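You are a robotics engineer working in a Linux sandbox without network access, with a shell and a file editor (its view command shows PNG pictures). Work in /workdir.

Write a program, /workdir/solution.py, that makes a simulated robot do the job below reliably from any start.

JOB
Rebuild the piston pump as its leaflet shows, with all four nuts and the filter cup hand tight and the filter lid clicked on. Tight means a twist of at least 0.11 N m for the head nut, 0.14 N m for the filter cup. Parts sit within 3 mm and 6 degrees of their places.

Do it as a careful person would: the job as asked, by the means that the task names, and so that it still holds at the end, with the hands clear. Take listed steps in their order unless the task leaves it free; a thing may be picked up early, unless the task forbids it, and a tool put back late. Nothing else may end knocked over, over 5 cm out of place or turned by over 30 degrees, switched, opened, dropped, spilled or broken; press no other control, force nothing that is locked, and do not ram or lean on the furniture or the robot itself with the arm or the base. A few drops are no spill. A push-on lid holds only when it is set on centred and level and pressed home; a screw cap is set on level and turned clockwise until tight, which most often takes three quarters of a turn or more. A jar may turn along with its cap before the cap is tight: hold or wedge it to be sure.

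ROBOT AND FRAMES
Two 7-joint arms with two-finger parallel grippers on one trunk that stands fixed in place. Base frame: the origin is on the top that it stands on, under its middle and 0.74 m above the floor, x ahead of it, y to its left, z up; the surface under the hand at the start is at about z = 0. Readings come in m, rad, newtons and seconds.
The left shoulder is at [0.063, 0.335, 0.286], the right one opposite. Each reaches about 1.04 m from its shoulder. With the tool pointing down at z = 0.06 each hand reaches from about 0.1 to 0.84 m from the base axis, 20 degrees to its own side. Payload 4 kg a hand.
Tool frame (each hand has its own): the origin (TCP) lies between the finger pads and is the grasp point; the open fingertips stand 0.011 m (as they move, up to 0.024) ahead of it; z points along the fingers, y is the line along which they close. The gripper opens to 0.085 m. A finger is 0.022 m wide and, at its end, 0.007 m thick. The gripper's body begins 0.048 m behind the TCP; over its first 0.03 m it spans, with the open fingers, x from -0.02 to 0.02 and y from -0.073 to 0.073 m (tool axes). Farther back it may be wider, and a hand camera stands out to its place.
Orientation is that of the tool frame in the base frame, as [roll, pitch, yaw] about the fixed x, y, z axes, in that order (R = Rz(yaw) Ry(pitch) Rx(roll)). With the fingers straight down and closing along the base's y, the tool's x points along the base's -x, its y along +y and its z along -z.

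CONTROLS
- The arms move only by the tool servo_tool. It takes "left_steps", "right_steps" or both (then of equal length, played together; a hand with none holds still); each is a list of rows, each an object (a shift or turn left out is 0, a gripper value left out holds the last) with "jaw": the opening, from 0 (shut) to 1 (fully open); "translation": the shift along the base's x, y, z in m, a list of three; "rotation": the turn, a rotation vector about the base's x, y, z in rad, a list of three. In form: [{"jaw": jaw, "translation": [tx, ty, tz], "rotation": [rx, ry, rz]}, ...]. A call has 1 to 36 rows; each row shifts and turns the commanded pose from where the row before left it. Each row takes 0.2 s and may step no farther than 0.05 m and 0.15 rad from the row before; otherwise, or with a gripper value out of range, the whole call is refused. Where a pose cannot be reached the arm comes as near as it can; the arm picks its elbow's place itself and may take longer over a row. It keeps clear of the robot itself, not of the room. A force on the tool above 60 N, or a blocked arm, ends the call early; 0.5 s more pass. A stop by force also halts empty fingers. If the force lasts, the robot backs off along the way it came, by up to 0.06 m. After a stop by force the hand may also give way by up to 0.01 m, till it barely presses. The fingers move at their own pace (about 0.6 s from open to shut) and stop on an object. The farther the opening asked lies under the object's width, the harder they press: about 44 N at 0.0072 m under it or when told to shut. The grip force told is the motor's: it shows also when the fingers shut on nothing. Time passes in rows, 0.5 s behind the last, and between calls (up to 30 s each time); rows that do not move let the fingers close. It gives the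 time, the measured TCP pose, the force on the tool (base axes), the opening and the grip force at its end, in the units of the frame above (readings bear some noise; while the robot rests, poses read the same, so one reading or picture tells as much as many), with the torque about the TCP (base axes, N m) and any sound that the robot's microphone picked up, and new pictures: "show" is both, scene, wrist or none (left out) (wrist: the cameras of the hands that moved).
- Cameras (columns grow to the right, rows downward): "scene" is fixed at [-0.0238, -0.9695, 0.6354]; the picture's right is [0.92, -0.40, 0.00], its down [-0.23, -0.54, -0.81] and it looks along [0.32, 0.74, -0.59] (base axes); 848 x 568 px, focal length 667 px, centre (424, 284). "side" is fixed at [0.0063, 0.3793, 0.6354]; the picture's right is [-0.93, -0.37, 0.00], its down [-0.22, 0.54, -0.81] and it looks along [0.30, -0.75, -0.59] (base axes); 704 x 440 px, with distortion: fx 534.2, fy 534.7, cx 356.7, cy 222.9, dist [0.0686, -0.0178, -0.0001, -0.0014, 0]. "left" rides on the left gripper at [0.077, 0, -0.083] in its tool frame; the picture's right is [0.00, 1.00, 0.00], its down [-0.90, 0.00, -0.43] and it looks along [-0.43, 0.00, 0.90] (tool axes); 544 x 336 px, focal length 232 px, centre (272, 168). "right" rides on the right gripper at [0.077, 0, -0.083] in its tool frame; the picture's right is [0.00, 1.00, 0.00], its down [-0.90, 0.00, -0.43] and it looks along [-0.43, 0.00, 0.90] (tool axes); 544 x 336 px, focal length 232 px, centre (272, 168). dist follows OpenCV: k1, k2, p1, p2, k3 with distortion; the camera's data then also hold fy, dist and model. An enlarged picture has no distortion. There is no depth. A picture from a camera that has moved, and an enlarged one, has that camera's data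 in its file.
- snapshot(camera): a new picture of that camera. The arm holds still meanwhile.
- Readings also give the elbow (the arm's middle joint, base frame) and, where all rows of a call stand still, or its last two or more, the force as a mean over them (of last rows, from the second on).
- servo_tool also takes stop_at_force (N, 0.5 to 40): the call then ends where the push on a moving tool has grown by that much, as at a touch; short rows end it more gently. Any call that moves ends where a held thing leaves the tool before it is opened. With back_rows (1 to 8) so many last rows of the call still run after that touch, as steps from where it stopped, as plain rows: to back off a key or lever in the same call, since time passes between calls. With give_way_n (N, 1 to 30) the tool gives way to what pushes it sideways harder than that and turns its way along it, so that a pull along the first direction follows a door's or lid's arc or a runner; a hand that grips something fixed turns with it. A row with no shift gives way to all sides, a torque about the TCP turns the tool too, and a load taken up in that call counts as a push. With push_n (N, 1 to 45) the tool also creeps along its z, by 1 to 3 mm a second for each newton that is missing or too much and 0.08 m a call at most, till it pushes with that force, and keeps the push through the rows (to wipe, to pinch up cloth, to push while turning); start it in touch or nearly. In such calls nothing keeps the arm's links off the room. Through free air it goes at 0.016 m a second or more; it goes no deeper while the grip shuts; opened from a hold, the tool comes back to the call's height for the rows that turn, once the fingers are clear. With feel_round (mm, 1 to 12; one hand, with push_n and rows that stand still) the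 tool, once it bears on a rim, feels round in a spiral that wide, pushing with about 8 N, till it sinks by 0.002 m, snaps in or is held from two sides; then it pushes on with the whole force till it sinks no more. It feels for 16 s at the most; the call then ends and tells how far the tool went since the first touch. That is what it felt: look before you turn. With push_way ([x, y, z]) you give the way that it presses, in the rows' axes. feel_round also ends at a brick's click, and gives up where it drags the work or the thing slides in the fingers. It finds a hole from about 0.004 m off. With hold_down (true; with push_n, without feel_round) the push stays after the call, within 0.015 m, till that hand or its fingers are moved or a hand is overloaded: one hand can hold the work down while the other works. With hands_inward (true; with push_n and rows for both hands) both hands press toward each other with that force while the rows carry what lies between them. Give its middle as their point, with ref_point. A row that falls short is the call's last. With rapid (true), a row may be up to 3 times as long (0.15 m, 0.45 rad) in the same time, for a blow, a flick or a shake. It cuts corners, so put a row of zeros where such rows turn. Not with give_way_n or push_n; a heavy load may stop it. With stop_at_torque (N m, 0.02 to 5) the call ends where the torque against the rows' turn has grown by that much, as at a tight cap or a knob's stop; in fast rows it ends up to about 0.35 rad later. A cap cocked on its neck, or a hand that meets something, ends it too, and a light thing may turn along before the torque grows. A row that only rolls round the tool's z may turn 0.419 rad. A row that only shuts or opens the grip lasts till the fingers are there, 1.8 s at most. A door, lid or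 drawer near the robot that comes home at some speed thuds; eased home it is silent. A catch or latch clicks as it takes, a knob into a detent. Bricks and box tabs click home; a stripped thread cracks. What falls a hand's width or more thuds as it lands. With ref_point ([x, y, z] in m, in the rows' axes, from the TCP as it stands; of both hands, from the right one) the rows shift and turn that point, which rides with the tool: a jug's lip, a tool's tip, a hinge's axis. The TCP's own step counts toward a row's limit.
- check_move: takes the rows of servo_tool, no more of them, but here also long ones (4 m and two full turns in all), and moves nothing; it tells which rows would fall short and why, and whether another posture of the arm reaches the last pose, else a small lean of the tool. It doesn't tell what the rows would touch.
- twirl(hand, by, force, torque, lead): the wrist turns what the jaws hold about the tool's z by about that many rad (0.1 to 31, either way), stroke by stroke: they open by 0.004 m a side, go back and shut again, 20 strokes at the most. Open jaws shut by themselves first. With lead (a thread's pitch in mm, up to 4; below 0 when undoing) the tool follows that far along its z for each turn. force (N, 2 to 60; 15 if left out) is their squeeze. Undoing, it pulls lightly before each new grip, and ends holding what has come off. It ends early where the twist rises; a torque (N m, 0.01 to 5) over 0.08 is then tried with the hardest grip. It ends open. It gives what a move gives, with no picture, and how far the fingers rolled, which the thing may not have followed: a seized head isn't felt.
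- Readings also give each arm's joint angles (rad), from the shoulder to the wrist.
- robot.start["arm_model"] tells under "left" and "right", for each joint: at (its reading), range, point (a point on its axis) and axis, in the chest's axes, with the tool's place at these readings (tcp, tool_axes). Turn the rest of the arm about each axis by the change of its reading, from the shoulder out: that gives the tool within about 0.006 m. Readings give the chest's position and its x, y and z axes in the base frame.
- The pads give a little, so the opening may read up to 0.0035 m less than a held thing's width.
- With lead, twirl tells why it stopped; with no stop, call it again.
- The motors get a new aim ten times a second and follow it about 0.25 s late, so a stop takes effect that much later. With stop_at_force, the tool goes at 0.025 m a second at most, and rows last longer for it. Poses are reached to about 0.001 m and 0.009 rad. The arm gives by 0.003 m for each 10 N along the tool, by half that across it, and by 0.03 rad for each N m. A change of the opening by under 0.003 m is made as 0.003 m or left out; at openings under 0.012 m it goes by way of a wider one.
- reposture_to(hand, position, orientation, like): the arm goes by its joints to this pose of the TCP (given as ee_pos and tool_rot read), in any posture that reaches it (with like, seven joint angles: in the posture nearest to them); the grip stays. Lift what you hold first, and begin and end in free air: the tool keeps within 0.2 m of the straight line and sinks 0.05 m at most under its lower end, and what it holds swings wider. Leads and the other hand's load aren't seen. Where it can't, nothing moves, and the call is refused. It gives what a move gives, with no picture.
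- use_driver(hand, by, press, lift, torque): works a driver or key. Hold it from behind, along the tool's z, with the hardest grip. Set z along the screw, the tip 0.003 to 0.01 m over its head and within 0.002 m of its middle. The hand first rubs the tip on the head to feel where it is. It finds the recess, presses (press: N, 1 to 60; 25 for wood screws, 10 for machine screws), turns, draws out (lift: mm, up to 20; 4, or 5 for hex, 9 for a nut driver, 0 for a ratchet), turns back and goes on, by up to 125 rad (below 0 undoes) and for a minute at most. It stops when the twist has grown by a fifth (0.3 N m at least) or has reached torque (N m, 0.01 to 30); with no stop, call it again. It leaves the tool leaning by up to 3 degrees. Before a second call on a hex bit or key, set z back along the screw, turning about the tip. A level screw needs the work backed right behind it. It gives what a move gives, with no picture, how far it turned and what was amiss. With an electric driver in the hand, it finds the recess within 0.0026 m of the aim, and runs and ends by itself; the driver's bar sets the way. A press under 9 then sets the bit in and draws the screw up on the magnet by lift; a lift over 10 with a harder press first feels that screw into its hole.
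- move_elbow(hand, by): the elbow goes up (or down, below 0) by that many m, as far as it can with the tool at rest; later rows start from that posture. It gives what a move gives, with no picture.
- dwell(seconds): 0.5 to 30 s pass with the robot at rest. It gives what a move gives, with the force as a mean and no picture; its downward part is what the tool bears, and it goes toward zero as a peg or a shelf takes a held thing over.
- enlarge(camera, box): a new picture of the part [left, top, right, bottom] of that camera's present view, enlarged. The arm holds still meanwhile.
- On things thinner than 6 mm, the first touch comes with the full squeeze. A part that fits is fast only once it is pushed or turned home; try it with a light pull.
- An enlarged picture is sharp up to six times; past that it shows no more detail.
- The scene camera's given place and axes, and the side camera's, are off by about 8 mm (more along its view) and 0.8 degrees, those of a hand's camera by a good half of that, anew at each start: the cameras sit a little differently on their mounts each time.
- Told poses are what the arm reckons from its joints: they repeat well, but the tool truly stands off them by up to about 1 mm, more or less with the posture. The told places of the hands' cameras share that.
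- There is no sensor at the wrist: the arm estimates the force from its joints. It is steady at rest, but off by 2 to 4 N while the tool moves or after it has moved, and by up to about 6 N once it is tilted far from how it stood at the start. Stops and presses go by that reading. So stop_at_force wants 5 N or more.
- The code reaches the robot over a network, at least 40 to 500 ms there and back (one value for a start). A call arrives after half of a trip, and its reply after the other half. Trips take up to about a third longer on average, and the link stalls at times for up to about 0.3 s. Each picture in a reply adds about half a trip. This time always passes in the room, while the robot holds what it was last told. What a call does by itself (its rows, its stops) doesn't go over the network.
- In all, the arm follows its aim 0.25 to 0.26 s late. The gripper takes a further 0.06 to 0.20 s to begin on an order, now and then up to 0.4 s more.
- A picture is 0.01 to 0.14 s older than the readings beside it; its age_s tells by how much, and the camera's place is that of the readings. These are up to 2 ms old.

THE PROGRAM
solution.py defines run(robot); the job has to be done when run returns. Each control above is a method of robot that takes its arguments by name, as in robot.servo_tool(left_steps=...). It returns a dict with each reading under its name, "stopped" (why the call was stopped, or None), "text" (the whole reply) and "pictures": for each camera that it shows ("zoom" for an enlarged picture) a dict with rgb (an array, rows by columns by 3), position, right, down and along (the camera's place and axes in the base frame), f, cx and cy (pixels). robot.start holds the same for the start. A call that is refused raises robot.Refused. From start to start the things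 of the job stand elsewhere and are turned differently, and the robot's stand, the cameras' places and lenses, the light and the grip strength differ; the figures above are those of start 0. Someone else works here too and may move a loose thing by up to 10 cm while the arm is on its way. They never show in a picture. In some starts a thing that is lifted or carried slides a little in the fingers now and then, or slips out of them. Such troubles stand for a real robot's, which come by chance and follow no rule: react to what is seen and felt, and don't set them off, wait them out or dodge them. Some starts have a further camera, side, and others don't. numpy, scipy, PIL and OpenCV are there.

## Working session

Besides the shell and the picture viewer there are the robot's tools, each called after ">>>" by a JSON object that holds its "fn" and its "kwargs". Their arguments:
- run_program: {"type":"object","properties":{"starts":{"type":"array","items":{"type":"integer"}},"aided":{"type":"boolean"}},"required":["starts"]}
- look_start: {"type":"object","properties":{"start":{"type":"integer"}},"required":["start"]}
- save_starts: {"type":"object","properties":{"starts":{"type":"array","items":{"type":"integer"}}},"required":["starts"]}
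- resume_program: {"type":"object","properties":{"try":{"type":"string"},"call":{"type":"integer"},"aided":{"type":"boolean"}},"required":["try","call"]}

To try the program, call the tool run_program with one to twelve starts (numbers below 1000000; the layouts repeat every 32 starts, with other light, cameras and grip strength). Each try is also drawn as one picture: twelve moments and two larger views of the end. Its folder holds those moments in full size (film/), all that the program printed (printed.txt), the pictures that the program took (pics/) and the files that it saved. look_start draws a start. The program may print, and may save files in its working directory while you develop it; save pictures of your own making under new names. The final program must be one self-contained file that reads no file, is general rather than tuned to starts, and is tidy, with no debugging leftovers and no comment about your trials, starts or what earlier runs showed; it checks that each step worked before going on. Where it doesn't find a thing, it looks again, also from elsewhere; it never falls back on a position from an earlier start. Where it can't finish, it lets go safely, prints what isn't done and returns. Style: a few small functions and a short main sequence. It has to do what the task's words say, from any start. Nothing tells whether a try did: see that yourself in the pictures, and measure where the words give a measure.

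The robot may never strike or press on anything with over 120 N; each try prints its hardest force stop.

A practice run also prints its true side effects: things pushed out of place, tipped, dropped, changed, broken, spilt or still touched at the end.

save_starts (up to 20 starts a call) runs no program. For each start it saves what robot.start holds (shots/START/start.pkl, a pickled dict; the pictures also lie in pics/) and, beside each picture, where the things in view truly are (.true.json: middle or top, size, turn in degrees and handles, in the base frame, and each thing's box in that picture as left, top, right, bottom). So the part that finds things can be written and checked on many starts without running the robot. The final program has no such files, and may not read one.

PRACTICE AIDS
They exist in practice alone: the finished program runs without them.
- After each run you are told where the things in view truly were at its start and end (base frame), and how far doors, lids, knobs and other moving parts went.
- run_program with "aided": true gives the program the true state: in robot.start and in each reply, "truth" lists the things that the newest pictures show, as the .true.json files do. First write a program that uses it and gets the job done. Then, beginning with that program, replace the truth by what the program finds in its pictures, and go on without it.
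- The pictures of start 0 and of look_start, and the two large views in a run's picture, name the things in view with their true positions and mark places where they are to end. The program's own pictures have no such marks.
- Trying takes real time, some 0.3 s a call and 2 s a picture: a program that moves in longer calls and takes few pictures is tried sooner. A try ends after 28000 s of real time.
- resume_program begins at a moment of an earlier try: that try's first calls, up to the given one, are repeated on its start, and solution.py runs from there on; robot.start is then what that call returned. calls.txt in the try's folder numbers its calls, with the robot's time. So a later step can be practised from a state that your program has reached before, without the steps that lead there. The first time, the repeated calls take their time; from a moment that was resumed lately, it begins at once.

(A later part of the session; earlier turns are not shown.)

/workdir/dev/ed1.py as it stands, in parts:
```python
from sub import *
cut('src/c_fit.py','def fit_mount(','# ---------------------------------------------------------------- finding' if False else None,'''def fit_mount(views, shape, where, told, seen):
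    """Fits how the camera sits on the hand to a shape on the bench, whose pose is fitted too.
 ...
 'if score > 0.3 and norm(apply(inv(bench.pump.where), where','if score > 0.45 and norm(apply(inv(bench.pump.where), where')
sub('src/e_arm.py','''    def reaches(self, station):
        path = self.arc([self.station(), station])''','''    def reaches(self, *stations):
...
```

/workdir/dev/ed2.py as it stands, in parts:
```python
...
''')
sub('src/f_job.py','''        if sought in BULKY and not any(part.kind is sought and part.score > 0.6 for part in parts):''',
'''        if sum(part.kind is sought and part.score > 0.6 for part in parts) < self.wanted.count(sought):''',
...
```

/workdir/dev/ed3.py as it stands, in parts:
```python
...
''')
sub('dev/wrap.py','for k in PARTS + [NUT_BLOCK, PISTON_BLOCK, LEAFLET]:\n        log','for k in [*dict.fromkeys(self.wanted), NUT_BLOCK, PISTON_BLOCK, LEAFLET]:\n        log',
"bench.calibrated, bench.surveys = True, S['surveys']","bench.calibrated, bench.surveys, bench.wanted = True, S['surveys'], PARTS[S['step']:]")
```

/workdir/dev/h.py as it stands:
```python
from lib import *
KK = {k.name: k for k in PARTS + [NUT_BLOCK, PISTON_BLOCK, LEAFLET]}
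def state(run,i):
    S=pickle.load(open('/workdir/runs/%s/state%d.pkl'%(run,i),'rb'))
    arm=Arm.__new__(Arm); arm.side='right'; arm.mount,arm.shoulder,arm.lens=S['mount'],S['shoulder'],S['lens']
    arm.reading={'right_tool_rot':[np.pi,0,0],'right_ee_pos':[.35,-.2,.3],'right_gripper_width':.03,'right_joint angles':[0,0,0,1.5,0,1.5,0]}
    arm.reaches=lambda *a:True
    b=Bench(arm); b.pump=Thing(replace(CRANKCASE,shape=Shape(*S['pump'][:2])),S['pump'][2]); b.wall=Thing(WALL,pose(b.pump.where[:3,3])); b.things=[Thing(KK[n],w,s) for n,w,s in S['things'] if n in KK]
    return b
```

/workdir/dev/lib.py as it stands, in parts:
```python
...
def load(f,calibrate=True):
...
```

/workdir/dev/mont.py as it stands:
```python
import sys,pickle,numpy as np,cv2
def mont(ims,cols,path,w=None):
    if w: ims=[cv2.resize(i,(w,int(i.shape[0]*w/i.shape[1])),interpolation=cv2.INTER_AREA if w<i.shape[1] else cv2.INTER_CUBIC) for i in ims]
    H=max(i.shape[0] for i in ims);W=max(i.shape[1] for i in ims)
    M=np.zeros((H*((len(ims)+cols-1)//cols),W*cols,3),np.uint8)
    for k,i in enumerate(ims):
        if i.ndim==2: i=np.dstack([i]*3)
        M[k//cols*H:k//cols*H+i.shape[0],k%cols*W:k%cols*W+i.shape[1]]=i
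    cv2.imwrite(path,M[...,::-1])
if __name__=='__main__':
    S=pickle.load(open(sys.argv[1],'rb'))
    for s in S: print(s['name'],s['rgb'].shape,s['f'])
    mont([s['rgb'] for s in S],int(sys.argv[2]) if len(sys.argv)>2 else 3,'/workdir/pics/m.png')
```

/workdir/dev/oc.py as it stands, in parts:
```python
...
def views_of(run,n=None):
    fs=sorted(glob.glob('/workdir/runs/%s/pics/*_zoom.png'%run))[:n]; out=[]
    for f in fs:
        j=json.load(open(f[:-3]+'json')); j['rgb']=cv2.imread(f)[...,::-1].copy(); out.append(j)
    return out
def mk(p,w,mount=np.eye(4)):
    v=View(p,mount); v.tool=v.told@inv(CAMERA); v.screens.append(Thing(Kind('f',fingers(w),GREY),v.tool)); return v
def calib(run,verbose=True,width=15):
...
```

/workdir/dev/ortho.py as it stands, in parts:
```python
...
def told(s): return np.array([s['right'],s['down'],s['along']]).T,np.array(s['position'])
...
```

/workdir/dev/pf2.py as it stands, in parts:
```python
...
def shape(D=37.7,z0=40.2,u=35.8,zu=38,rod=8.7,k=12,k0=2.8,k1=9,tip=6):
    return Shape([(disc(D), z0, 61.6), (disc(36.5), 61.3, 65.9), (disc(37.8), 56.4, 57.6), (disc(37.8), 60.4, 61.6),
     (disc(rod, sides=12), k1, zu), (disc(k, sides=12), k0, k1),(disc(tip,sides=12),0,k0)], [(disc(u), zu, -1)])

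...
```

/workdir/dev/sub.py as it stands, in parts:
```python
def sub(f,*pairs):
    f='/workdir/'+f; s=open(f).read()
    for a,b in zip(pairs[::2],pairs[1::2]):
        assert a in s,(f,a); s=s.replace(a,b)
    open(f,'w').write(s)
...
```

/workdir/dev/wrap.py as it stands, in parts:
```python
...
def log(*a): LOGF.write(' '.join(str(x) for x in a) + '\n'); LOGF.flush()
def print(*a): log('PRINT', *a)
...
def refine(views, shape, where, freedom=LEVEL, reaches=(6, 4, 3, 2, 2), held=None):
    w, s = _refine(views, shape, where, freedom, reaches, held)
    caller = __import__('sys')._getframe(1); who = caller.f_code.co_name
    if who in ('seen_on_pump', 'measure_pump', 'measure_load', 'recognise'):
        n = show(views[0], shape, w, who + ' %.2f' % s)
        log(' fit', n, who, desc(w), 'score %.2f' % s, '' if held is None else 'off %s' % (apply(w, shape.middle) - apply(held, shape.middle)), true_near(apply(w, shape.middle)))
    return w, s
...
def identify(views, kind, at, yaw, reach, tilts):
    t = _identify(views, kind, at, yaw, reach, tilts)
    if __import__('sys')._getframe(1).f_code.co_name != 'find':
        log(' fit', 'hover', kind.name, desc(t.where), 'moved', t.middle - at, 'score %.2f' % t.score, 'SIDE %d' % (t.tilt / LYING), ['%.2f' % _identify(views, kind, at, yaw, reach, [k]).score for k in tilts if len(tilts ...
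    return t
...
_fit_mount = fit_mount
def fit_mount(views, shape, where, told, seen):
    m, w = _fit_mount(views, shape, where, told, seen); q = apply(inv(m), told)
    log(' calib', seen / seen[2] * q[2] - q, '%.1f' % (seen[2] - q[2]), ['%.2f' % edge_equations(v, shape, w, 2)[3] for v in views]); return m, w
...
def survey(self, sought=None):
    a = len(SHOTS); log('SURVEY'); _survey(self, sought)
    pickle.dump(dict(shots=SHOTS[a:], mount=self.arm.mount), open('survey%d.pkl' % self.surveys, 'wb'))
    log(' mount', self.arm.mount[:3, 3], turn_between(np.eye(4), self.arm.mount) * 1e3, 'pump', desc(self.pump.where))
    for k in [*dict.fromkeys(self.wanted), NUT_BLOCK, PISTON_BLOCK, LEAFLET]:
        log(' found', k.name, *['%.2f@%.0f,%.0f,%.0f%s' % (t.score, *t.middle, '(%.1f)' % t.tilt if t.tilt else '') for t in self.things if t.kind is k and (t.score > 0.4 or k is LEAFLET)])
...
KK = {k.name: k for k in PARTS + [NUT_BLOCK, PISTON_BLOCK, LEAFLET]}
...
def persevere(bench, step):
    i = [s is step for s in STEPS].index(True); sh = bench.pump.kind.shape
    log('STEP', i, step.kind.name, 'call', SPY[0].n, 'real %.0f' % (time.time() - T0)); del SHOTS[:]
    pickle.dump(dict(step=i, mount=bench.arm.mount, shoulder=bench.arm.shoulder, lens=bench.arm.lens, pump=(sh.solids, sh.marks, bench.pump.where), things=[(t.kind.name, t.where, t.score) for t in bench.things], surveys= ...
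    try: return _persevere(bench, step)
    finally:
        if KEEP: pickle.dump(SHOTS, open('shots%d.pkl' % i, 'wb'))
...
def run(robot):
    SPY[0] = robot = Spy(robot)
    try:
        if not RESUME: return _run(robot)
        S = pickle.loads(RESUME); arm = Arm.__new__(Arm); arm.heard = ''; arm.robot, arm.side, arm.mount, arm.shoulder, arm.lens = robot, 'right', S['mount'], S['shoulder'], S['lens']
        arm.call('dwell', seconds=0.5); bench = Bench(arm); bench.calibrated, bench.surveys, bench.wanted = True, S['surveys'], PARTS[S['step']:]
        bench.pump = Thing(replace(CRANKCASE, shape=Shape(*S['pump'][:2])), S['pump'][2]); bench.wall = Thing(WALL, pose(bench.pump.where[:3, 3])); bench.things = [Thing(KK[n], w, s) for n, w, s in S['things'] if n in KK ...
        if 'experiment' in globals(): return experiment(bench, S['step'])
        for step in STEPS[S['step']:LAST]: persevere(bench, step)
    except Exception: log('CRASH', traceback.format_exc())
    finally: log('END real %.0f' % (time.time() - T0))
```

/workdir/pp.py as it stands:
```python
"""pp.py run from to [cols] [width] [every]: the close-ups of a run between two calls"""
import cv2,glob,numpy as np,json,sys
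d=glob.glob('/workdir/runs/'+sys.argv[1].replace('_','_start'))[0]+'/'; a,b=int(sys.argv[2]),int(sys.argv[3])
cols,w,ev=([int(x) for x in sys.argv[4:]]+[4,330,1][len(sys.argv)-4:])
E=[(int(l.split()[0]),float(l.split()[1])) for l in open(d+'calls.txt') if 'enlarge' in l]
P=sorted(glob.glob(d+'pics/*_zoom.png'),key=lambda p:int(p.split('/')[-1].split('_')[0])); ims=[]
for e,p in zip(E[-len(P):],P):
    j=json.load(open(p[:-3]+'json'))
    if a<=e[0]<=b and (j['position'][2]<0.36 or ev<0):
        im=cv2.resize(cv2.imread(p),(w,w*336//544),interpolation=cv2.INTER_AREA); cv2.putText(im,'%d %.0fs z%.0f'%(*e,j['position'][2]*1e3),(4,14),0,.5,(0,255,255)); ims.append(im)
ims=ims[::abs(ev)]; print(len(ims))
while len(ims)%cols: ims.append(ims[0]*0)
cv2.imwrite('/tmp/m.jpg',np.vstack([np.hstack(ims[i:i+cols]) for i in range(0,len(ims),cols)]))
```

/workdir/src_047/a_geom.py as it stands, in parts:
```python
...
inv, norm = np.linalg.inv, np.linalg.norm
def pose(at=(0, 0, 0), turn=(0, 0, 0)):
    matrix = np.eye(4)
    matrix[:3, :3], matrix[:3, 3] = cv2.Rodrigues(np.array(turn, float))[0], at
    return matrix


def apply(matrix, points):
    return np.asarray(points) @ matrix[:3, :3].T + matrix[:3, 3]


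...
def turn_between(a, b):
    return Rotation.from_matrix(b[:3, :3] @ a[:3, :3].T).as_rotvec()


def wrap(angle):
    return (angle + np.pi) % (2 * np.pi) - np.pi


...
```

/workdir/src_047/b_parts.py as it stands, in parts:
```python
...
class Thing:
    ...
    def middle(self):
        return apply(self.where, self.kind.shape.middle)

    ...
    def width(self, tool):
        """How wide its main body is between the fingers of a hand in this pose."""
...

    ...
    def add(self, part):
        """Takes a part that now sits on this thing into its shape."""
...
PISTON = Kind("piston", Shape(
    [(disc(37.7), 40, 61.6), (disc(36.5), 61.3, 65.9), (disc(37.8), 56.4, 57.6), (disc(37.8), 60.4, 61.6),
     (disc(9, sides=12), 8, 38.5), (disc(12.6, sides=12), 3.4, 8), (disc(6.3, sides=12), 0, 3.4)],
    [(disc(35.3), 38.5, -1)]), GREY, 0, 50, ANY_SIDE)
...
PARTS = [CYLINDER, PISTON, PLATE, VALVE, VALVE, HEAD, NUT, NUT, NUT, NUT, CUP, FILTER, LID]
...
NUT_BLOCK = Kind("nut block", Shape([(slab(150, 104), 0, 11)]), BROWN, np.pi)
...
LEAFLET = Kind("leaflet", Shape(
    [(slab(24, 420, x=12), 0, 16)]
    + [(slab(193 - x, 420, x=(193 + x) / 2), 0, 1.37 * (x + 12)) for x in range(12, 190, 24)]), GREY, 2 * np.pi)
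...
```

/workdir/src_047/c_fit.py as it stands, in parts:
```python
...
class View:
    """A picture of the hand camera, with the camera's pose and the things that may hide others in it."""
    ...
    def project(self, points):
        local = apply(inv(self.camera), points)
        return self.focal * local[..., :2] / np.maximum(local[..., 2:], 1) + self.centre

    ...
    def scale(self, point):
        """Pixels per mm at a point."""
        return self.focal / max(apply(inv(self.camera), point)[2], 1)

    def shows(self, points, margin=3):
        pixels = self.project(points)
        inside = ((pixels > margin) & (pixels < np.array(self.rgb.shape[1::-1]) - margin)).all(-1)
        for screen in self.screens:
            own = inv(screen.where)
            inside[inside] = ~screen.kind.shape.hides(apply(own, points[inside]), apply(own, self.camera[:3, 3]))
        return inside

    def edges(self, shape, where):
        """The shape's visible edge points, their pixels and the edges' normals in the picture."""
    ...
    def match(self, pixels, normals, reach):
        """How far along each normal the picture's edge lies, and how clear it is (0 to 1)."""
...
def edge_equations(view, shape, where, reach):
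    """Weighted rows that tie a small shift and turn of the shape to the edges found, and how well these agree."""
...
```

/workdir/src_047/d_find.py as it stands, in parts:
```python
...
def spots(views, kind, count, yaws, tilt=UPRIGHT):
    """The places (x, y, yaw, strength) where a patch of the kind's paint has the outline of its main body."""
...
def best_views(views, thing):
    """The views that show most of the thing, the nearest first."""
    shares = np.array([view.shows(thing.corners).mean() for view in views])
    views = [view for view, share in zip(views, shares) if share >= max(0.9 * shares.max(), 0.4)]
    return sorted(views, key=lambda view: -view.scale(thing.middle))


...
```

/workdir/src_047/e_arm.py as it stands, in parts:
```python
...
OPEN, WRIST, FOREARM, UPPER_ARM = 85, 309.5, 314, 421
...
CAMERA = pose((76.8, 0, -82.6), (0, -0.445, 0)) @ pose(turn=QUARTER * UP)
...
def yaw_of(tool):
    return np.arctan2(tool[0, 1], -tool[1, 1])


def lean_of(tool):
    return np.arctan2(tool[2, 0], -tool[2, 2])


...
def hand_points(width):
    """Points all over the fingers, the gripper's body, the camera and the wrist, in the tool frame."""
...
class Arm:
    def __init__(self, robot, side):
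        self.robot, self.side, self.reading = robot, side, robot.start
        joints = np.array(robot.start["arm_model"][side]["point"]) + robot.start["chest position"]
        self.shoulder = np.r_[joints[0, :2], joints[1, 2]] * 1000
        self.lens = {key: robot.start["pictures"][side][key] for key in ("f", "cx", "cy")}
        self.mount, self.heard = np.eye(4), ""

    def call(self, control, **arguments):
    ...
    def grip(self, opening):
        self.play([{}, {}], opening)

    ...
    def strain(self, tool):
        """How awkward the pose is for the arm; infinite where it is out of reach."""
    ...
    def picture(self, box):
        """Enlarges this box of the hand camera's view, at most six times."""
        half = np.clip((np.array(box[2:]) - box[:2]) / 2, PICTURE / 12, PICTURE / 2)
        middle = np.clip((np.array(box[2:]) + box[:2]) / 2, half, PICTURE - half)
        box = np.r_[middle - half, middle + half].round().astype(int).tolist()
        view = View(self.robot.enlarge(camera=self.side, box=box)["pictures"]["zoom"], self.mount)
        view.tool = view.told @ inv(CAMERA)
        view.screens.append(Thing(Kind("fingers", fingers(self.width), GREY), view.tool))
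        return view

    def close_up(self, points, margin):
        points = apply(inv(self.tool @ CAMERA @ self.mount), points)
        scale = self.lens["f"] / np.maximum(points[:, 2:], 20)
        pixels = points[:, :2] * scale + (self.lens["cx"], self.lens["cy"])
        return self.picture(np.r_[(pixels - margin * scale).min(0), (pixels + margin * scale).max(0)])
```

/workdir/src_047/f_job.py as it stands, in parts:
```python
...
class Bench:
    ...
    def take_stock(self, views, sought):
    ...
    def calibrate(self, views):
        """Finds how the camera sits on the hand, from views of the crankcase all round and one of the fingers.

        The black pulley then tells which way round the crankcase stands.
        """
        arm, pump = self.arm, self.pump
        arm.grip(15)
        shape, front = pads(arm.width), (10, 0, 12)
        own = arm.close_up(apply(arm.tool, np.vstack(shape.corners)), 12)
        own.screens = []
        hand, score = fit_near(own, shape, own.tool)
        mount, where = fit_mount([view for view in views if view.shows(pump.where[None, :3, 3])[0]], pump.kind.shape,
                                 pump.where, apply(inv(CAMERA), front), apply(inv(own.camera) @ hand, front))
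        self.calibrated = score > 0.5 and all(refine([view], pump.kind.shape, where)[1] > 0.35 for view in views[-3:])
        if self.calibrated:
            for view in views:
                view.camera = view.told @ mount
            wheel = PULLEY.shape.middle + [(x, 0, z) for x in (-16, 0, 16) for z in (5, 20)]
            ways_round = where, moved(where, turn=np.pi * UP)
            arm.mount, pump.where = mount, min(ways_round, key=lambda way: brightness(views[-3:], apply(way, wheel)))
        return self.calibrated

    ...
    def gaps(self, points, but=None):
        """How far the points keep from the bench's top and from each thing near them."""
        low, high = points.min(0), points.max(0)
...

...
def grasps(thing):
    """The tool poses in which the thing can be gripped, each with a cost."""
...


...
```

```bash
cd /workdir/dev && cat > oc5.py <<'EOF'
from lib import *
A=[];X={}
for f in sorted(glob.glob('/workdir/shots/*/start.pkl'),key=lambda f:int(f.split('/')[3])):
    S=pickle.load(open(f,'rb'))
    for side in ('right','left'):
        p=S['pictures'][side]; told=View(p,np.eye(4)).told
        tool=pose(np.array(S[side+'_ee_pos'])*1e3,Rotation.from_euler('xyz',S[side+'_tool_rot']).as_rotvec())
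        c=inv(CAMERA)@inv(tool)@told; r=np.r_[c[:3,3],turn_between(np.eye(4),c)*1e3,p['f'],p['cx'],p['cy'],*p['rgb'].shape[:2]]; A.append(r)
        if np.abs(r[:3]).max()>1.5 or np.abs(r[3:6]).max()>4: print(f.split('/')[3],side,r)
        X.setdefault('keys',set()).update(p)
        J=np.array(S['arm_model'][side]['point'])+S['chest position']; X.setdefault(side,[]).append(np.r_[J[0,:2],J[1,2]]*1e3)
    X.setdefault('w',[]).append(S['right_gripper_width']); X.setdefault('cams',set()).add(tuple(S['pictures']))
A=np.array(A); print(len(A),A.min(0),A.max(0),sep='\n'); print(X['keys'],X['cams'],min(X['w']),max(X['w']))
for s in ('right','left'): print(np.min(X[s],0),np.max(X[s],0))
EOF
python oc5.py | sed 's/  */ /g'; cd ..; python pp.py 051_1018 60 400 5 380 1; grep -c . runs/051_start1018/calls.txt; cat runs/051_start1018/printed.txt
```

```text
1013 right [ 0.01 -1.04 6.59 -0.22 -1.77 0.05 232.5 272. 168. 336. 544. ]
1014 right [ -0.81 0.38 4.45 0.39 1.23 0.11 232.5 272. 168. 336. 544. ]
5049 left [ 0.03 1.93 0.2 -1.24 0.86 0.74 232.5 272. 168. 336. 544. ]
5050 right [ -0.75 -0.13 2.82 -0.94 1.03 -0.95 232.5 272. 168. 336. 544. ]
5052 right [ -0.94 -2.15 -0.14 -1.47 -2.56 -0.87 232.5 272. 168. 336. 544. ]
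5057 left [ -1.8 -0.28 -0.73 0.06 1.63 -1.19 232.5 272. 168. 336. 544. ]
5061 right [ 0.61 0.57 1.82 0.49 -1.75 -0.08 232.5 272. 168. 336. 544. ]
5072 left [ 1.57 0.52 -0.47 -0.5 -0.49 1.24 232.5 272. 168. 336. 544. ]
5076 left [ 0.88 -2.79 -0.89 0.72 1.07 -1.03 232.5 272. 168. 336. 544. ]
230
[ -1.8 -2.79 -1.37 -2.73 -2.96 -3.33 232.5 272. 168. 336. 544. ]
[ 1.57 1.93 6.59 3.27 2.71 3.22 232.5 272. 168. 336. 544. ]
{'age_s', 'down', 'cy', 'f', 'cx', 'right', 'position', 'rgb', 'along'} {('scene', 'right', 'left', 'side')} 0.085 0.0853
[ 59.8 -330.3 285.5] [ 60.3 -329.7 286. ]
[ 59.8 329.7 285.5] [ 60.3 330.3 286. ]
24
295
Trouble: the piston left the fingers.
Trouble: the piston is not where it was seen.
Trouble: the hand finds no way to the place.
Trouble: no piston was found.
Trouble: no piston was found.
Trouble: no piston was found.
Trouble: the piston is not where it was seen.
Stopped: the piston could not be fitted. Not done: piston, valve plate, disc valve, disc valve, cylinder head, head nut, head nut, head nut, head nut, filter cup, pleated filter, filter lid.
```

```bash
cd /workdir/dev && cat > oc6.py <<'EOF'
from lib import *
for run in sys.argv[1:]:
    fs=sorted(glob.glob('/workdir/runs/%s/pics/*_zoom.json'%run)); E=[int(l.split()[0]) for l in open('/workdir/runs/%s/calls.txt'%run) if 'enlarge' in l]
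    pos={}
    for l in open('/workdir/runs/%s/log.txt'%run):
        m=re.match(r'  #(\d+) [\d.]+ \w+ \d+ .*?\[(.*?)\] F',l)
        if m: pos[int(m[1])]=np.array([float(x) for x in m[2].split('[')[-1].split()])
    D=[]
    for f,e in zip(fs,E):
        j=json.load(open(f)); j['rgb']=np.zeros((2,2,3)); t=View(j,np.eye(4)).told@inv(CAMERA)
        if e-1 in pos:
            d=t[:3,3]-pos[e-1]; D.append(np.r_[pos[e-1],np.degrees(yaw_of(t)),d,d@(t@CAMERA)[:3,:3]])
    D=np.array(D); print(run,len(D),'base mean',D[:,4:7].mean(0),'sd',D[:,4:7].std(0),'cam mean',D[:,7:].mean(0),'sd',D[:,7:].std(0),'first14',D[:14,7:].mean(0))
    if run==sys.argv[1]: print(D[:34].round(1))
EOF
python oc6.py 053_start1013 053_start1014 053_start1018 047_start213 047_start211 047_start205 047_start204
```

```text
053_start1013 113 base mean [-1.9   0.21 -6.05] sd [1.8  2.62 0.65] cam mean [-0.3   0.1   7.06] sd [0.72 0.48 0.27] first14 [-0.27  0.39  7.05]
[[  65.7 -620.   399.9  -88.8   -1.1    3.4   -6.2    1.1    0.4    7.1]
 [ 247.7 -565.   399.9  -51.5   -2.4    2.8   -6.3    0.1    0.7    7.3]
 [ 413.6 -640.9  399.9  -41.5   -1.4    0.7   -6.6    0.4    0.7    6.7]
 [ 511.4 -422.6  399.7  -11.3   -1.8    0.4   -6.8   -0.     1.     7. ]
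 [ 352.1 -404.3  400.6  -14.6   -3.8    1.2   -6.3   -0.1    0.9    7.4]
 [ 335.9 -212.2  399.7   23.    -3.5   -1.7   -6.3    0.2    0.8    7.4]
 [ 498.6 -181.1  400.1   18.8   -1.8    0.    -6.7   -0.6    0.9    6.9]
 [ 399.2   16.4  400.7   45.4   -1.1    0.3   -7.1   -0.9    0.7    7.1]
 [ 197.   131.1  399.8   73.4   -1.3   -0.8   -7.    -1.     0.1    7.1]
 [ 209.9  -69.1  399.6   60.    -2.5   -2.5   -6.4   -0.9    0.3    7.3]
 [  19.4  -64.4  399.8   98.3   -0.8   -2.4   -6.3   -1.1   -0.7    6.7]
 [ 325.9 -108.5  250.7  154.9    1.5   -1.3   -6.6   -0.5   -1.1    6.8]
 [ 324.9 -107.7  205.7   39.6   -3.2   -1.5   -6.1   -0.9    0.4    6.9]
 [ 326.2 -108.3  250.8  -74.7   -1.5    3.1   -6.3    0.6    0.4    7.2]
 [ 326.2 -108.4  250.4  -74.7   -1.4    3.2   -6.2    0.6    0.5    7.1]
 [ 189.4    8.8  103.8   93.7   -0.9   -2.5   -6.2   -1.    -0.5    6.6]
 [ 191.3   11.8   49.9   93.7   -1.    -2.6   -6.3   -1.1   -0.4    6.8]
 [ 330.1 -155.3  194.3   89.9   -1.2   -2.5   -6.1   -1.2   -0.4    6.6]
 [ 329.3  -99.8  187.9   89.9   -0.8   -2.8   -6.4   -0.8   -0.2    7. ]
 [ 330.3 -101.   188.2   89.8   -1.1   -2.8   -6.4   -1.1   -0.3    7. ]
 [ 330.4 -100.7  188.7   89.8   -1.    -2.7   -6.4   -1.1   -0.3    6.9]
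 [ 329.5 -100.2  188.9   89.8   -1.1   -3.1   -6.3   -1.1    0.1    7. ]
 [ 330.  -100.   179.7   89.8   -0.7   -2.9   -5.9   -0.7    0.1    6.6]
 [ 330.4 -100.6  100.    89.8   -1.1   -2.8   -6.3   -1.1   -0.2    6.9]
 [ 329.9 -100.3  105.4   89.8   -0.6   -2.6   -6.4   -0.6   -0.5    6.9]
 [ 329.8 -100.4  110.5   89.8   -1.1   -2.8   -6.4   -1.1   -0.3    6.9]
 [ 329.9 -100.8  102.1   89.8   -1.1   -2.6   -6.4   -1.1   -0.5    6.9]
 [ 330.4 -100.4   99.8   89.8   -1.2   -2.8   -6.    -1.2   -0.1    6.7]
 [ 329.7 -101.1  104.5   89.9   -1.    -2.5   -6.3   -1.    -0.5    6.8]
 [ 330.1 -101.3   99.9   89.9   -1.2   -2.6   -6.2   -1.2   -0.3    6.7]
 [ 329.3 -101.1  209.2   89.9   -1.    -2.9   -6.5   -1.    -0.2    7.1]
 [ 490.8  182.6  132.6  104.6   -0.6   -2.2   -6.3   -1.2   -0.9    6.6]
 [ 489.5  185.    79.5  107.2   -0.    -2.8   -6.4   -0.9   -0.3    7. ]
 [ 329.6 -154.1  223.6   89.9   -1.3   -2.4   -6.7   -1.2   -0.7    7.2]]
053_start1014 102 base mean [ 0.16 -1.54 -3.87] sd [0.58 1.34 0.21] cam mean [0.34 0.19 4.34] sd [0.37 0.54 0.31] first14 [ 0.45 -0.07  4.24]
053_start1018 64 base mean [-0.78  0.08 -0.06] sd [0.27 0.38 0.23] cam mean [0.3  0.14 0.05] sd [0.66 0.49 0.32] first14 [-0.07  0.32  0.05]
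047_start213 127 base mean [-0.18 -1.07 -0.28] sd [0.18 0.16 0.17] cam mean [0.05 0.48 0.52] sd [0.51 0.68 0.34] first14 [0.49 0.13 0.32]
047_start211 127 base mean [ 0.43 -0.49  0.05] sd [0.19 0.21 0.19] cam mean [ 0.17 -0.03 -0.06] sd [0.42 0.5  0.29] first14 [ 0.19 -0.11 -0.09]
047_start205 173 base mean [-0.89 -0.05 -0.11] sd [0.24 0.25 0.28] cam mean [-0.31  0.23  0.19] sd [0.66 0.5  0.35] first14 [0.21 0.37 0.06]
047_start204 141 base mean [-0.14  0.39 -0.82] sd [0.73 1.28 0.29] cam mean [-0.05 -1.51  0.18] sd [0.59 0.53 0.4 ] first14 [-0.3  -1.47  0.06]
```

View /tmp/m.jpg

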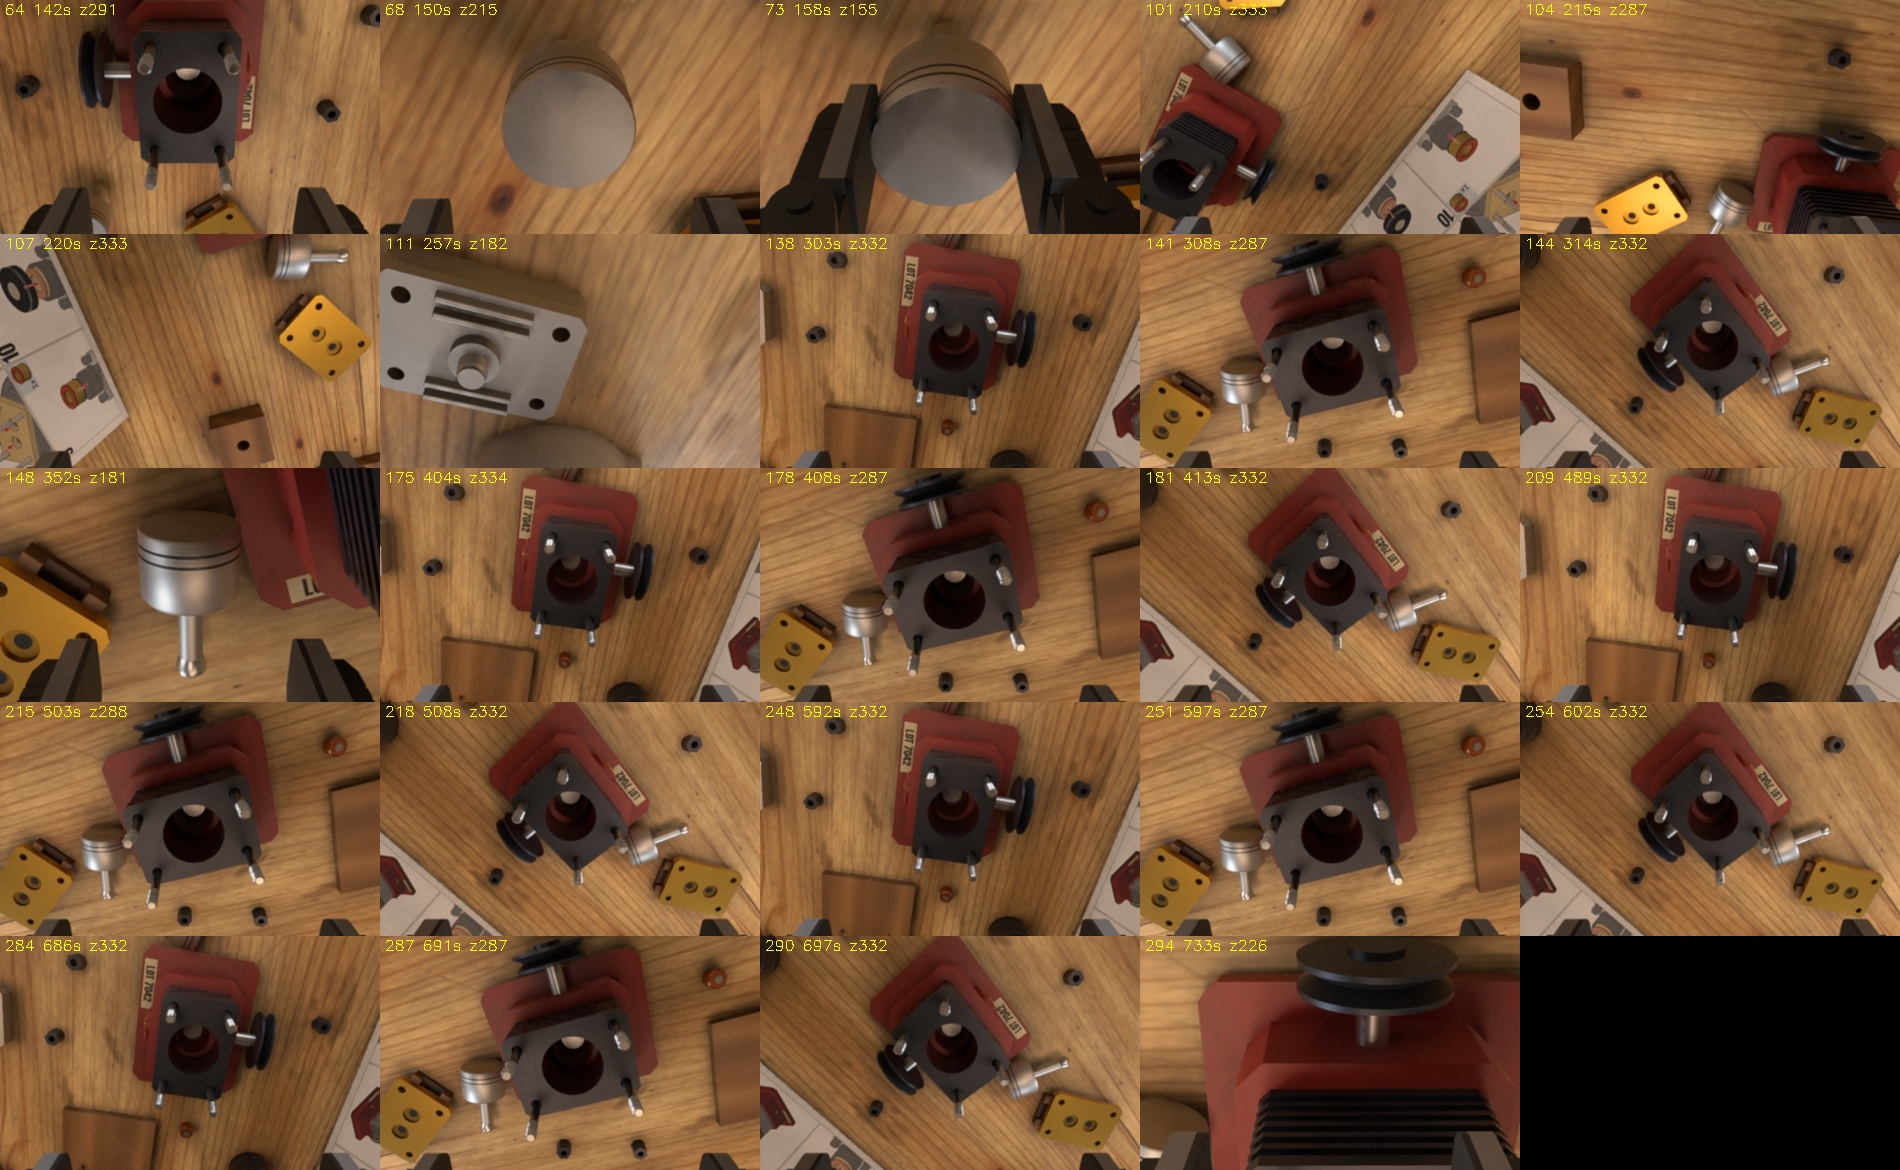

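```bash
cd /workdir && cp -r src src_048 && cat > /tmp/e.py <<'EOF'
import sys; sys.path.insert(0,'/workdir/dev')
from sub import sub
sub('src/e_arm.py',
'''        self.mount, self.heard = np.eye(4), ""
''','''        self.camera, self.mount = CAMERA, np.eye(4)      # the camera's told place on the hand, and how it is off that
        self.heard = ""
''',
'''        view.tool = view.told @ inv(CAMERA)
''','''        view.tool, view.reading = view.told @ inv(self.camera), self.tool
''',
'''inv(self.tool @ CAMERA @ self.mount)''','''inv(self.tool @ self.camera @ self.mount)''')
sub('src/c_fit.py',
'''def fit_mount(views, shape, where, told, seen):''','''def told_offset(views):
    """How far the camera's told place on the hand is off the one assumed. The tool's readings have a level bias too."""
    rows = np.vstack([np.c_[view.told[:3, :3], np.eye(3, 2)] for view in views])
    shifts = np.concatenate([(view.tool - view.reading)[:3, 3] for view in views])
    return pose(np.linalg.lstsq(rows, shifts, rcond=None)[0][:3])


def fit_mount(views, shape, where, told, seen):''')
sub('src/f_job.py',
'''        arm.grip(15)
''','''        arm.camera = arm.camera @ told_offset(views)
        arm.grip(15)
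''',
'''apply(inv(CAMERA), front), apply''','''apply(inv(arm.camera), front), apply''')
sub('dev/wrap.py',
"mount=bench.arm.mount, shoulder","mount=bench.arm.mount, camera=bench.arm.camera, shoulder",
"arm.heard = ''; arm.robot","arm.heard = ''; arm.camera = S.get('camera', CAMERA); arm.robot",
"    log(' mount', self.arm.mount[:3, 3],","    log(' told', (inv(CAMERA) @ self.arm.camera)[:3, 3]); log(' mount', self.arm.mount[:3, 3],")
sub('dev/h.py',"arm.side='right';","arm.side='right'; arm.camera=CAMERA;")
EOF
python /tmp/e.py; awk 'length>120' src/*.py; cat src/b_parts.py; sed -n 100,150p runs/051_start1018/calls.txt | grep -v check | tr '\n' ';'
```

```text
# ---------------------------------------------------------------- the things on the bench

# Sets of weights on a pixel's log colour, taken relative to the bench's. Each gives about 1 for that paint.
GREY, RED, BRASS = [(-2.6, 0, 2.6)], [(1, -2, 1)], [(-3, 6, -3)]
COPPER, BROWN = [(3.5, -2.3, -1.2), (1.5, 4.5, -6)], [(10, -20, 10), (20, -20, 0)]
UPRIGHT, LYING, UPSIDE_DOWN = ANY_SIDE = 0, QUARTER, np.pi
FLAT_SIDES = UPRIGHT, UPSIDE_DOWN


@dataclass(eq=False)
class Kind:
    name: str
    shape: Shape
    paint: list
    period: float = 0     # the turn about its axis after which it looks the same; 0 for round ones
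    tips: float = 0       # how high on it the fingertips end
    tilts: tuple = (UPRIGHT,)

    def resting(self, at, yaw, tilt=UPRIGHT, spin=0):
        """The pose in which it lies with its middle over this point of a level surface."""
        turned = pose(turn=yaw * UP) @ pose(turn=(tilt, 0, 0)) @ pose(turn=spin * UP)
        offset = np.r_[apply(turned, self.shape.middle)[:2], apply(turned, np.vstack(self.shape.corners))[:, 2].min()]
        return pose(at - offset) @ turned


@dataclass(eq=False)
class Thing:
    kind: Kind
    where: np.ndarray
    score: float = 1.0

    @property
    def middle(self):
        return apply(self.where, self.kind.shape.middle)

    @property
    def corners(self):
        return apply(self.where, np.vstack(self.kind.shape.corners))

    @property
    def body(self):
        """The corners of its main body."""
        return apply(self.where, self.kind.shape.corners[0])

    @property
    def yaw(self):
        return bearing(self.where[:, 0])

    @property
    def foot(self):
        return self.corners[:, 2].min()

    @property
    def tilt(self):
        return np.arccos(np.clip(self.where[2, 2], -1, 1))

    def width(self, tool):
        """How wide its main body is between the fingers of a hand in this pose."""
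        return np.ptp(self.body @ tool[:3, 1])

    def distance(self, points):
        return self.kind.shape.distance(apply(inv(self.where), points))

    def covers(self, other):
        """Whether the two stand in one place."""
        return self.distance([(*other.middle[:2], z) for z in (5, 15, other.middle[2])]) < 3

    def add(self, part):
        """Takes a part that now sits on this thing into its shape."""
        on = inv(self.where) @ part.where
        own, new = self.kind.shape, part.kind.shape
        turn, at, rise = on[:2, :2].T, on[:2, 3], on[2, 3]
        solids = [(outline @ turn + at, bottom + rise, top + rise) for outline, bottom, top in new.solids]
        marks = [(outline @ turn + at, height + rise, facing) for outline, height, facing in new.marks]
        self.kind = replace(self.kind, shape=Shape(own.solids + solids, own.marks + marks))


STUDS = [(30, 19), (-30, -19), (30, -19), (-30, 19)]
POCKETS = [(11.5, 0), (-11.5, 0)]
DECK = slab(78, 56, 4)


def stud_holes(*heights):
    return [(disc(7.1, *stud, 16), z, 1 if z else -1) for stud in STUDS for z in heights]


CRANKCASE = Kind("crankcase", Shape(
    [(slab(132, 108, 8), 0, 12), (slab(96, 76, 10), 12, 50)] + [(disc(5.7, *stud, 10), 50, 133.3) for stud in STUDS],
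    [(disc(30), 50, 1)]), RED, np.pi)
CYLINDER = Kind("finned cylinder", Shape(
    [(DECK, 0, 44)], stud_holes(0, 44) + [(disc(39), 44, 1), (disc(39), 0, -1)]), GREY, np.pi, 24)
PISTON = Kind("piston", Shape(
    [(disc(37.7), 40, 61.6), (disc(36.5), 61.3, 65.9), (disc(37.8), 56.4, 57.6), (disc(37.8), 60.4, 61.6),
     (disc(9, sides=12), 8, 38.5), (disc(12.6, sides=12), 3.4, 8), (disc(6.3, sides=12), 0, 3.4)],
    [(disc(35.3), 38.5, -1)]), GREY, 0, 50, ANY_SIDE)
CROWN = Shape([(disc(36.9), 65.6, 65.8)])       # all that shows of the piston in its bore
PLATE = Kind("valve plate", Shape(
    [(DECK, 0, 8)], stud_holes(0, 8) + [(disc(16.2, *at, 20), 8, 1) for at in POCKETS]), BRASS, np.pi, 1.5, FLAT_SIDES)
VALVE = Kind("disc valve", Shape(
    [(disc(15), 0.9, 14.2), (disc(12.6), 0, 0.9), (disc(6.1, sides=12), 15, 16.6)], [(disc(13.2), 15, 1)]),
    COPPER, 0, 6, ANY_SIDE)
HEAD = Kind("cylinder head", Shape(
    [(DECK, 0, 20), (disc(20, sides=16), 20, 26), (disc(11.5, sides=12), 26, 34.5)],
    stud_holes(0, 20)), GREY, np.pi, 4)
NUT = Kind("head nut", Shape(
    [(disc(14.8, sides=6), 1.7, 16), (disc(15, sides=18), 0.2, 1.7)],
    [(disc(6.6, sides=16), 16, 1), (disc(6.6, sides=16), 0.2, -1)]), GREY, np.pi / 3, 6, ANY_SIDE)
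CUP = Kind("filter cup", Shape(
    [(disc(50), 0, 30)], [(disc(44), 30, 1), (disc(12, sides=16), 0, -1)]), GREY, 0, 12, ANY_SIDE)
FILTER = Kind("pleated filter", Shape(
    [(disc(42), 23.9, 25.7), (disc(42), 0.3, 2.1), (disc(40.2), 2.1, 23.9)],
    [(disc(22.9), 25.7, 1), (disc(22.9), 0.3, -1)]), COPPER, 0, 17, (UPRIGHT, LYING))
LID = Kind("filter lid", Shape(
    [(disc(57), 0, 14.5)], [(disc(22), 18, 1)] * 3 + [(disc(51), 0, -1)]),       # its white spot tells its top
    GREY, 0, 3, FLAT_SIDES)
PARTS = [CYLINDER, PISTON, PLATE, VALVE, VALVE, HEAD, NUT, NUT, NUT, NUT, CUP, FILTER, LID]
BULKY = [CYLINDER, PLATE, HEAD, CUP, FILTER, LID]

NUT_BLOCK = Kind("nut block", Shape([(slab(150, 104), 0, 11)]), BROWN, np.pi)
PISTON_BLOCK = Kind("piston block", Shape([(slab(60, 60), 0, 31)], [(disc(14, sides=16), 31, 1)]), BROWN, QUARTER)
PLATE_REST = Kind("plate rest", Shape([(slab(90, 39), 0, 11.5)]), BROWN, np.pi)
LEAFLET = Kind("leaflet", Shape(
    [(slab(24, 420, x=12), 0, 16)]
    + [(slab(193 - x, 420, x=(193 + x) / 2), 0, 1.37 * (x + 12)) for x in range(12, 190, 24)]), GREY, 2 * np.pi)
PULLEY = Kind("pulley", Shape([(slab(56, 14, y=63), 3, 59)]), GREY)        # in the crankcase's frame
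WALL = Kind("wall", Shape([(slab(100, 2400, x=455), 0, 1000)]), GREY)          # behind the crankcase
POLE = Thing(Kind("camera pole", Shape(
    [(disc(104), 0, 95), (slab(150, 64), 60, 115), (slab(100, 56, x=-30), 115, 280)]), GREY), np.eye(4))


100 209.5 s servo_tool;101 209.9 s enlarge;103 214.7 s servo_tool;104 215.1 s enlarge;106 219.8 s servo_tool;107 220.2 s enlarge;109 254.6 s servo_tool;110 256.6 s servo_tool;111 256.9 s enlarge;112 259.7 s servo_tool;113 261.4 s servo_tool;114 263.8 s servo_tool;115 264.1 s enlarge;116 266.9 s servo_tool;117 267.3 s enlarge;118 270.1 s servo_tool;119 270.5 s enlarge;120 272.7 s servo_tool;121 273.1 s enlarge;122 275.1 s servo_tool;123 275.5 s enlarge;124 277.7 s servo_tool;125 278.1 s enlarge;126 279.9 s servo_tool;127 280.3 s enlarge;128 282.8 s servo_tool;129 283.2 s enlarge;130 286.4 s servo_tool;131 286.8 s enlarge;132 289.8 s servo_tool;133 290.1 s enlarge;134 292.0 s servo_tool;135 292.4 s enlarge;137 303.0 s servo_tool;138 303.4 s enlarge;140 308.2 s servo_tool;141 308.5 s enlarge;143 313.3 s servo_tool;144 313.7 s enlarge;146 348.3 s servo_tool;147 351.7 s servo_tool;148 352.1 s enlarge;149 355.2 s servo_tool;150 356.9 s servo_tool;
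```

```bash
cd /workdir/dev && cat > o18.py <<'EOF'
from oc import *
from h import state
run='051_start1018'
def setup():
    if os.path.exists('/tmp/c18.pkl'): mount,where=pickle.load(open('/tmp/c18.pkl','rb'))
    else: C=calib(run); mount,where=C['mount'],C['where']; pickle.dump((mount,where),open('/tmp/c18.pkl','wb'))
    b=state('053_start1018',1); b.arm.mount=mount; b.wanted=PARTS[1:]
    P=views_of(run); E=[int(l.split()[0]) for l in open('/workdir/runs/%s/calls.txt'%run) if 'enlarge' in l]
    return b,dict(zip(E,P)),mount
if __name__=='__main__':
  b,P,mount=setup(); out={}
  for lo,hi in [tuple(map(int,a.split('-'))) for a in sys.argv[1:]]:
    V=[mk(P[e],85,mount) for e in P if lo<=e<=hi]; b.take_stock(V,PISTON)
    print(lo,hi,len(V),*['%.2f@%.0f,%.0f,%.0f(%.1f)'%(t.score,*t.middle,t.tilt) for t in b.things if t.kind is PISTON],flush=True)
    pickle.dump([(t.kind.name,t.where,t.score) for t in b.things],open('/tmp/t18_%d.pkl'%lo,'wb'))
EOF
(python o18.py 77-107 113-144 150-181 > /tmp/a.txt; cat /tmp/a.txt) & sleep 12; python o18.py 183-218 220-254 256-290 ; wait
```

```text
183 218 14 0.32@82,-457,51(0.0) 0.32@268,165,51(0.0) 0.30@384,267,51(0.0) 0.29@313,176,62(0.0) 0.29@291,191,30(1.6) 0.29@241,175,30(1.6) 0.28@313,-319,19(1.6)
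220 254 14 0.31@371,275,62(0.0) 0.31@314,-319,19(1.6) 0.29@245,178,51(0.0) 0.28@378,-393,51(0.0) 0.26@682,218,30(1.6)
051_start1018 fingers 0.67 mount [-1.89  2.23  4.23] [-4.26 -0.79 -1.19] res [ 0. -0.  0.] 2.0 pump [ 329.21 -404.47    0.  ] ['0.52', '0.66', '0.62', '0.52', '0.39', '0.59', '0.59', '0.54']
77 107 14 0.32@278,172,51(0.0) 0.28@82,-455,51(0.0) 0.28@285,281,51(0.0) 0.26@515,-825,51(0.0)
113 144 14 0.39@714,190,30(1.6) 0.31@314,-319,19(1.6) 0.31@372,279,51(0.0) 0.27@378,-393,51(0.0)
150 181 14 0.32@573,-791,51(0.0) 0.28@273,310,51(0.0) 0.28@313,-319,19(1.6) 0.28@522,152,51(0.0) 0.27@378,-393,51(0.0) 0.26@380,345,62(0.0) 0.26@522,270,51(0.0)
256 290 14 0.32@570,-788,62(0.0) 0.31@314,-319,19(1.6) 0.28@273,309,51(0.0) 0.28@522,152,51(0.0) 0.27@378,-393,51(0.0)
```

```bash
cd /workdir/dev && cat > o18b.py <<'EOF'
from o18 import *
b,P,mount=setup(); KK={k.name:k for k in PARTS+[NUT_BLOCK,PISTON_BLOCK,LEAFLET]}
b.things=[Thing(KK[n],w,s) for n,w,s in pickle.load(open('/tmp/t18_113.pkl','rb'))]
t=[t for t in b.things if t.kind is PISTON and norm(t.middle[:2]-(314,-319))<10][0]
V=[mk(P[e],85,mount) for e in P if 113<=e<=144]
for v in V: v.screens+=[b.pump]
print(spots(V,PISTON,13,np.zeros(1),LYING))
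BV=best_views(V,t); print(len(BV),[round(v.shows(t.corners).mean(),2) for v in V])
hv=mk(P[148],50,mount); hv.screens.append(b.pump)
seen=identify([hv],PISTON,t.middle,t.yaw,10,PISTON.tilts); w,s=refine([hv],PISTON.shape,seen.where); print('hover',seen.score,s,seen.middle,(w-seen.where)[:3,3],seen.where[:3,2])
ims=[]
for v,wh in [(v,t.where) for v in V if v.shows(t.corners).mean()>0.4]+[(hv,seen.where)]:
    a=edge_equations(v,PISTON.shape,wh,2)[3]; c=v.project(t.middle); r=int(50*v.scale(t.middle)); S=450/(2*r)
    M=np.array([[S,0,225-S*c[0]],[0,S,225-S*c[1]]]); im=cv2.warpAffine(v.rgb.astype(np.uint8),M,(450,450),flags=cv2.INTER_CUBIC)
    for p in v.edges(PISTON.shape,wh)[1]: cv2.circle(im,tuple(((M@np.r_[p,1])*16).round().astype(int).tolist()),14,(0,255,0),-1,cv2.LINE_AA,4)
    cv2.putText(im,'%.2f %s'%(a,v in BV),(4,20),0,0.7,(255,255,0)); ims.append(im)
ims+=[ims[0]*0]*(-len(ims)%4)
cv2.imwrite('/tmp/m.jpg',np.vstack([np.hstack(ims[k:k+4]) for k in range(0,len(ims),4)])[...,::-1])
t.where=seen.where
opts=[(c,min(t.width(tool)+12,OPEN),tool) for tool,c in grasps(t)]
rows=[]
for c,o,tool in opts:
    g=b.gaps(apply(tool,hand_points(round(o))),t); rows.append((c,np.degrees(yaw_of(tool)),lean_of(tool),*tool[:3,3],b.arm.strain(tool),g[0],g[1:].min()))
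rows=np.array(rows); print(len(rows)); rows=rows[np.isfinite(rows[:,6])]; print(rows[np.argsort(-rows[:,8])][:14].round(1))
print([(x.kind.name,x.middle.round(),round(x.score,2)) for x in b.things if norm(x.middle[:2]-t.middle[:2])<130 and x.score>0.35])
EOF
python o18b.py
```

```text
[[ 616.   -758.      0.      0.71]
 [ 308.   -312.      0.      0.66]
 [ 428.   -574.      0.      0.6 ]
 [ 396.   -402.      0.      0.54]
 [ 554.   -682.      0.      0.5 ]
 [ 378.    292.      0.      0.45]
 [ 136.   -438.      0.      0.45]
 [ 524.    304.      0.      0.45]
 [  90.   -416.      0.      0.45]
 [-102.      6.      0.      0.44]
 [ 136.   -416.      0.      0.43]
 [  90.   -436.      0.      0.43]
 [ 530.   -614.      0.      0.43]]
3 [np.float64(0.0), np.float64(0.63), np.float64(0.0), np.float64(0.0), np.float64(1.0), np.float64(1.0), np.float64(0.0), np.float64(0.0), np.float64(0.0), np.float64(0.66), np.float64(0.0), np.float64(0.28), np.float64(1.0), np.float64(0.7)]
hover 0.47027977125075626 0.5492815099291899 [ 309.25 -317.22   18.9 ] [ 0.86 -0.34  2.06] [ 0.96 -0.29  0.  ]
48
[[ 100.   163.3   -0.   309.3 -317.2   35.3    8.4   14.6  -10.8]
 [ 104.   163.3   -0.   309.3 -317.2   39.3    8.4   18.6  -10.8]
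 [ 104.   -16.7   -0.   309.3 -317.2   39.3    3.3   18.6  -10.8]
 [ 100.   -16.7   -0.   309.3 -317.2   35.3    3.6   14.6  -10.8]
 [ 117.   163.3    0.1  303.8 -315.6   37.1   17.3   14.9  -11.2]
 [ 117.   -16.7   -0.1  303.8 -315.6   37.1    4.6   14.9  -11.2]
 [ 117.   -16.7   -0.   317.9 -319.8   37.3    1.4   16.6  -13.4]
 [ 117.   163.3   -0.   317.9 -319.8   37.3    8.9   16.6  -13.4]
 [ 104.   -16.7   -0.2  312.6 -318.2   38.9    6.1   16.3  -13.9]
 [ 100.   -16.7   -0.2  312.6 -318.2   34.9    6.1   12.3  -14.5]
 [ 117.   -16.7   -0.4  308.2 -316.9   35.9   10.9   12.5  -15. ]
 [ 117.   -16.7   -0.1  321.1 -320.8   37.1    4.6   14.9  -16. ]
 [ 117.   -16.7   -0.4  325.4 -322.1   35.9   10.9   12.5  -17. ]
 [ 104.   -16.7   -0.4  315.1 -319.    37.9   10.9   14.5  -17.1]]
[('valve plate', array([ 289., -231.,   16.]), np.float64(0.71)), ('head nut', array([ 215., -365.,    8.]), np.float64(0.69))]
```

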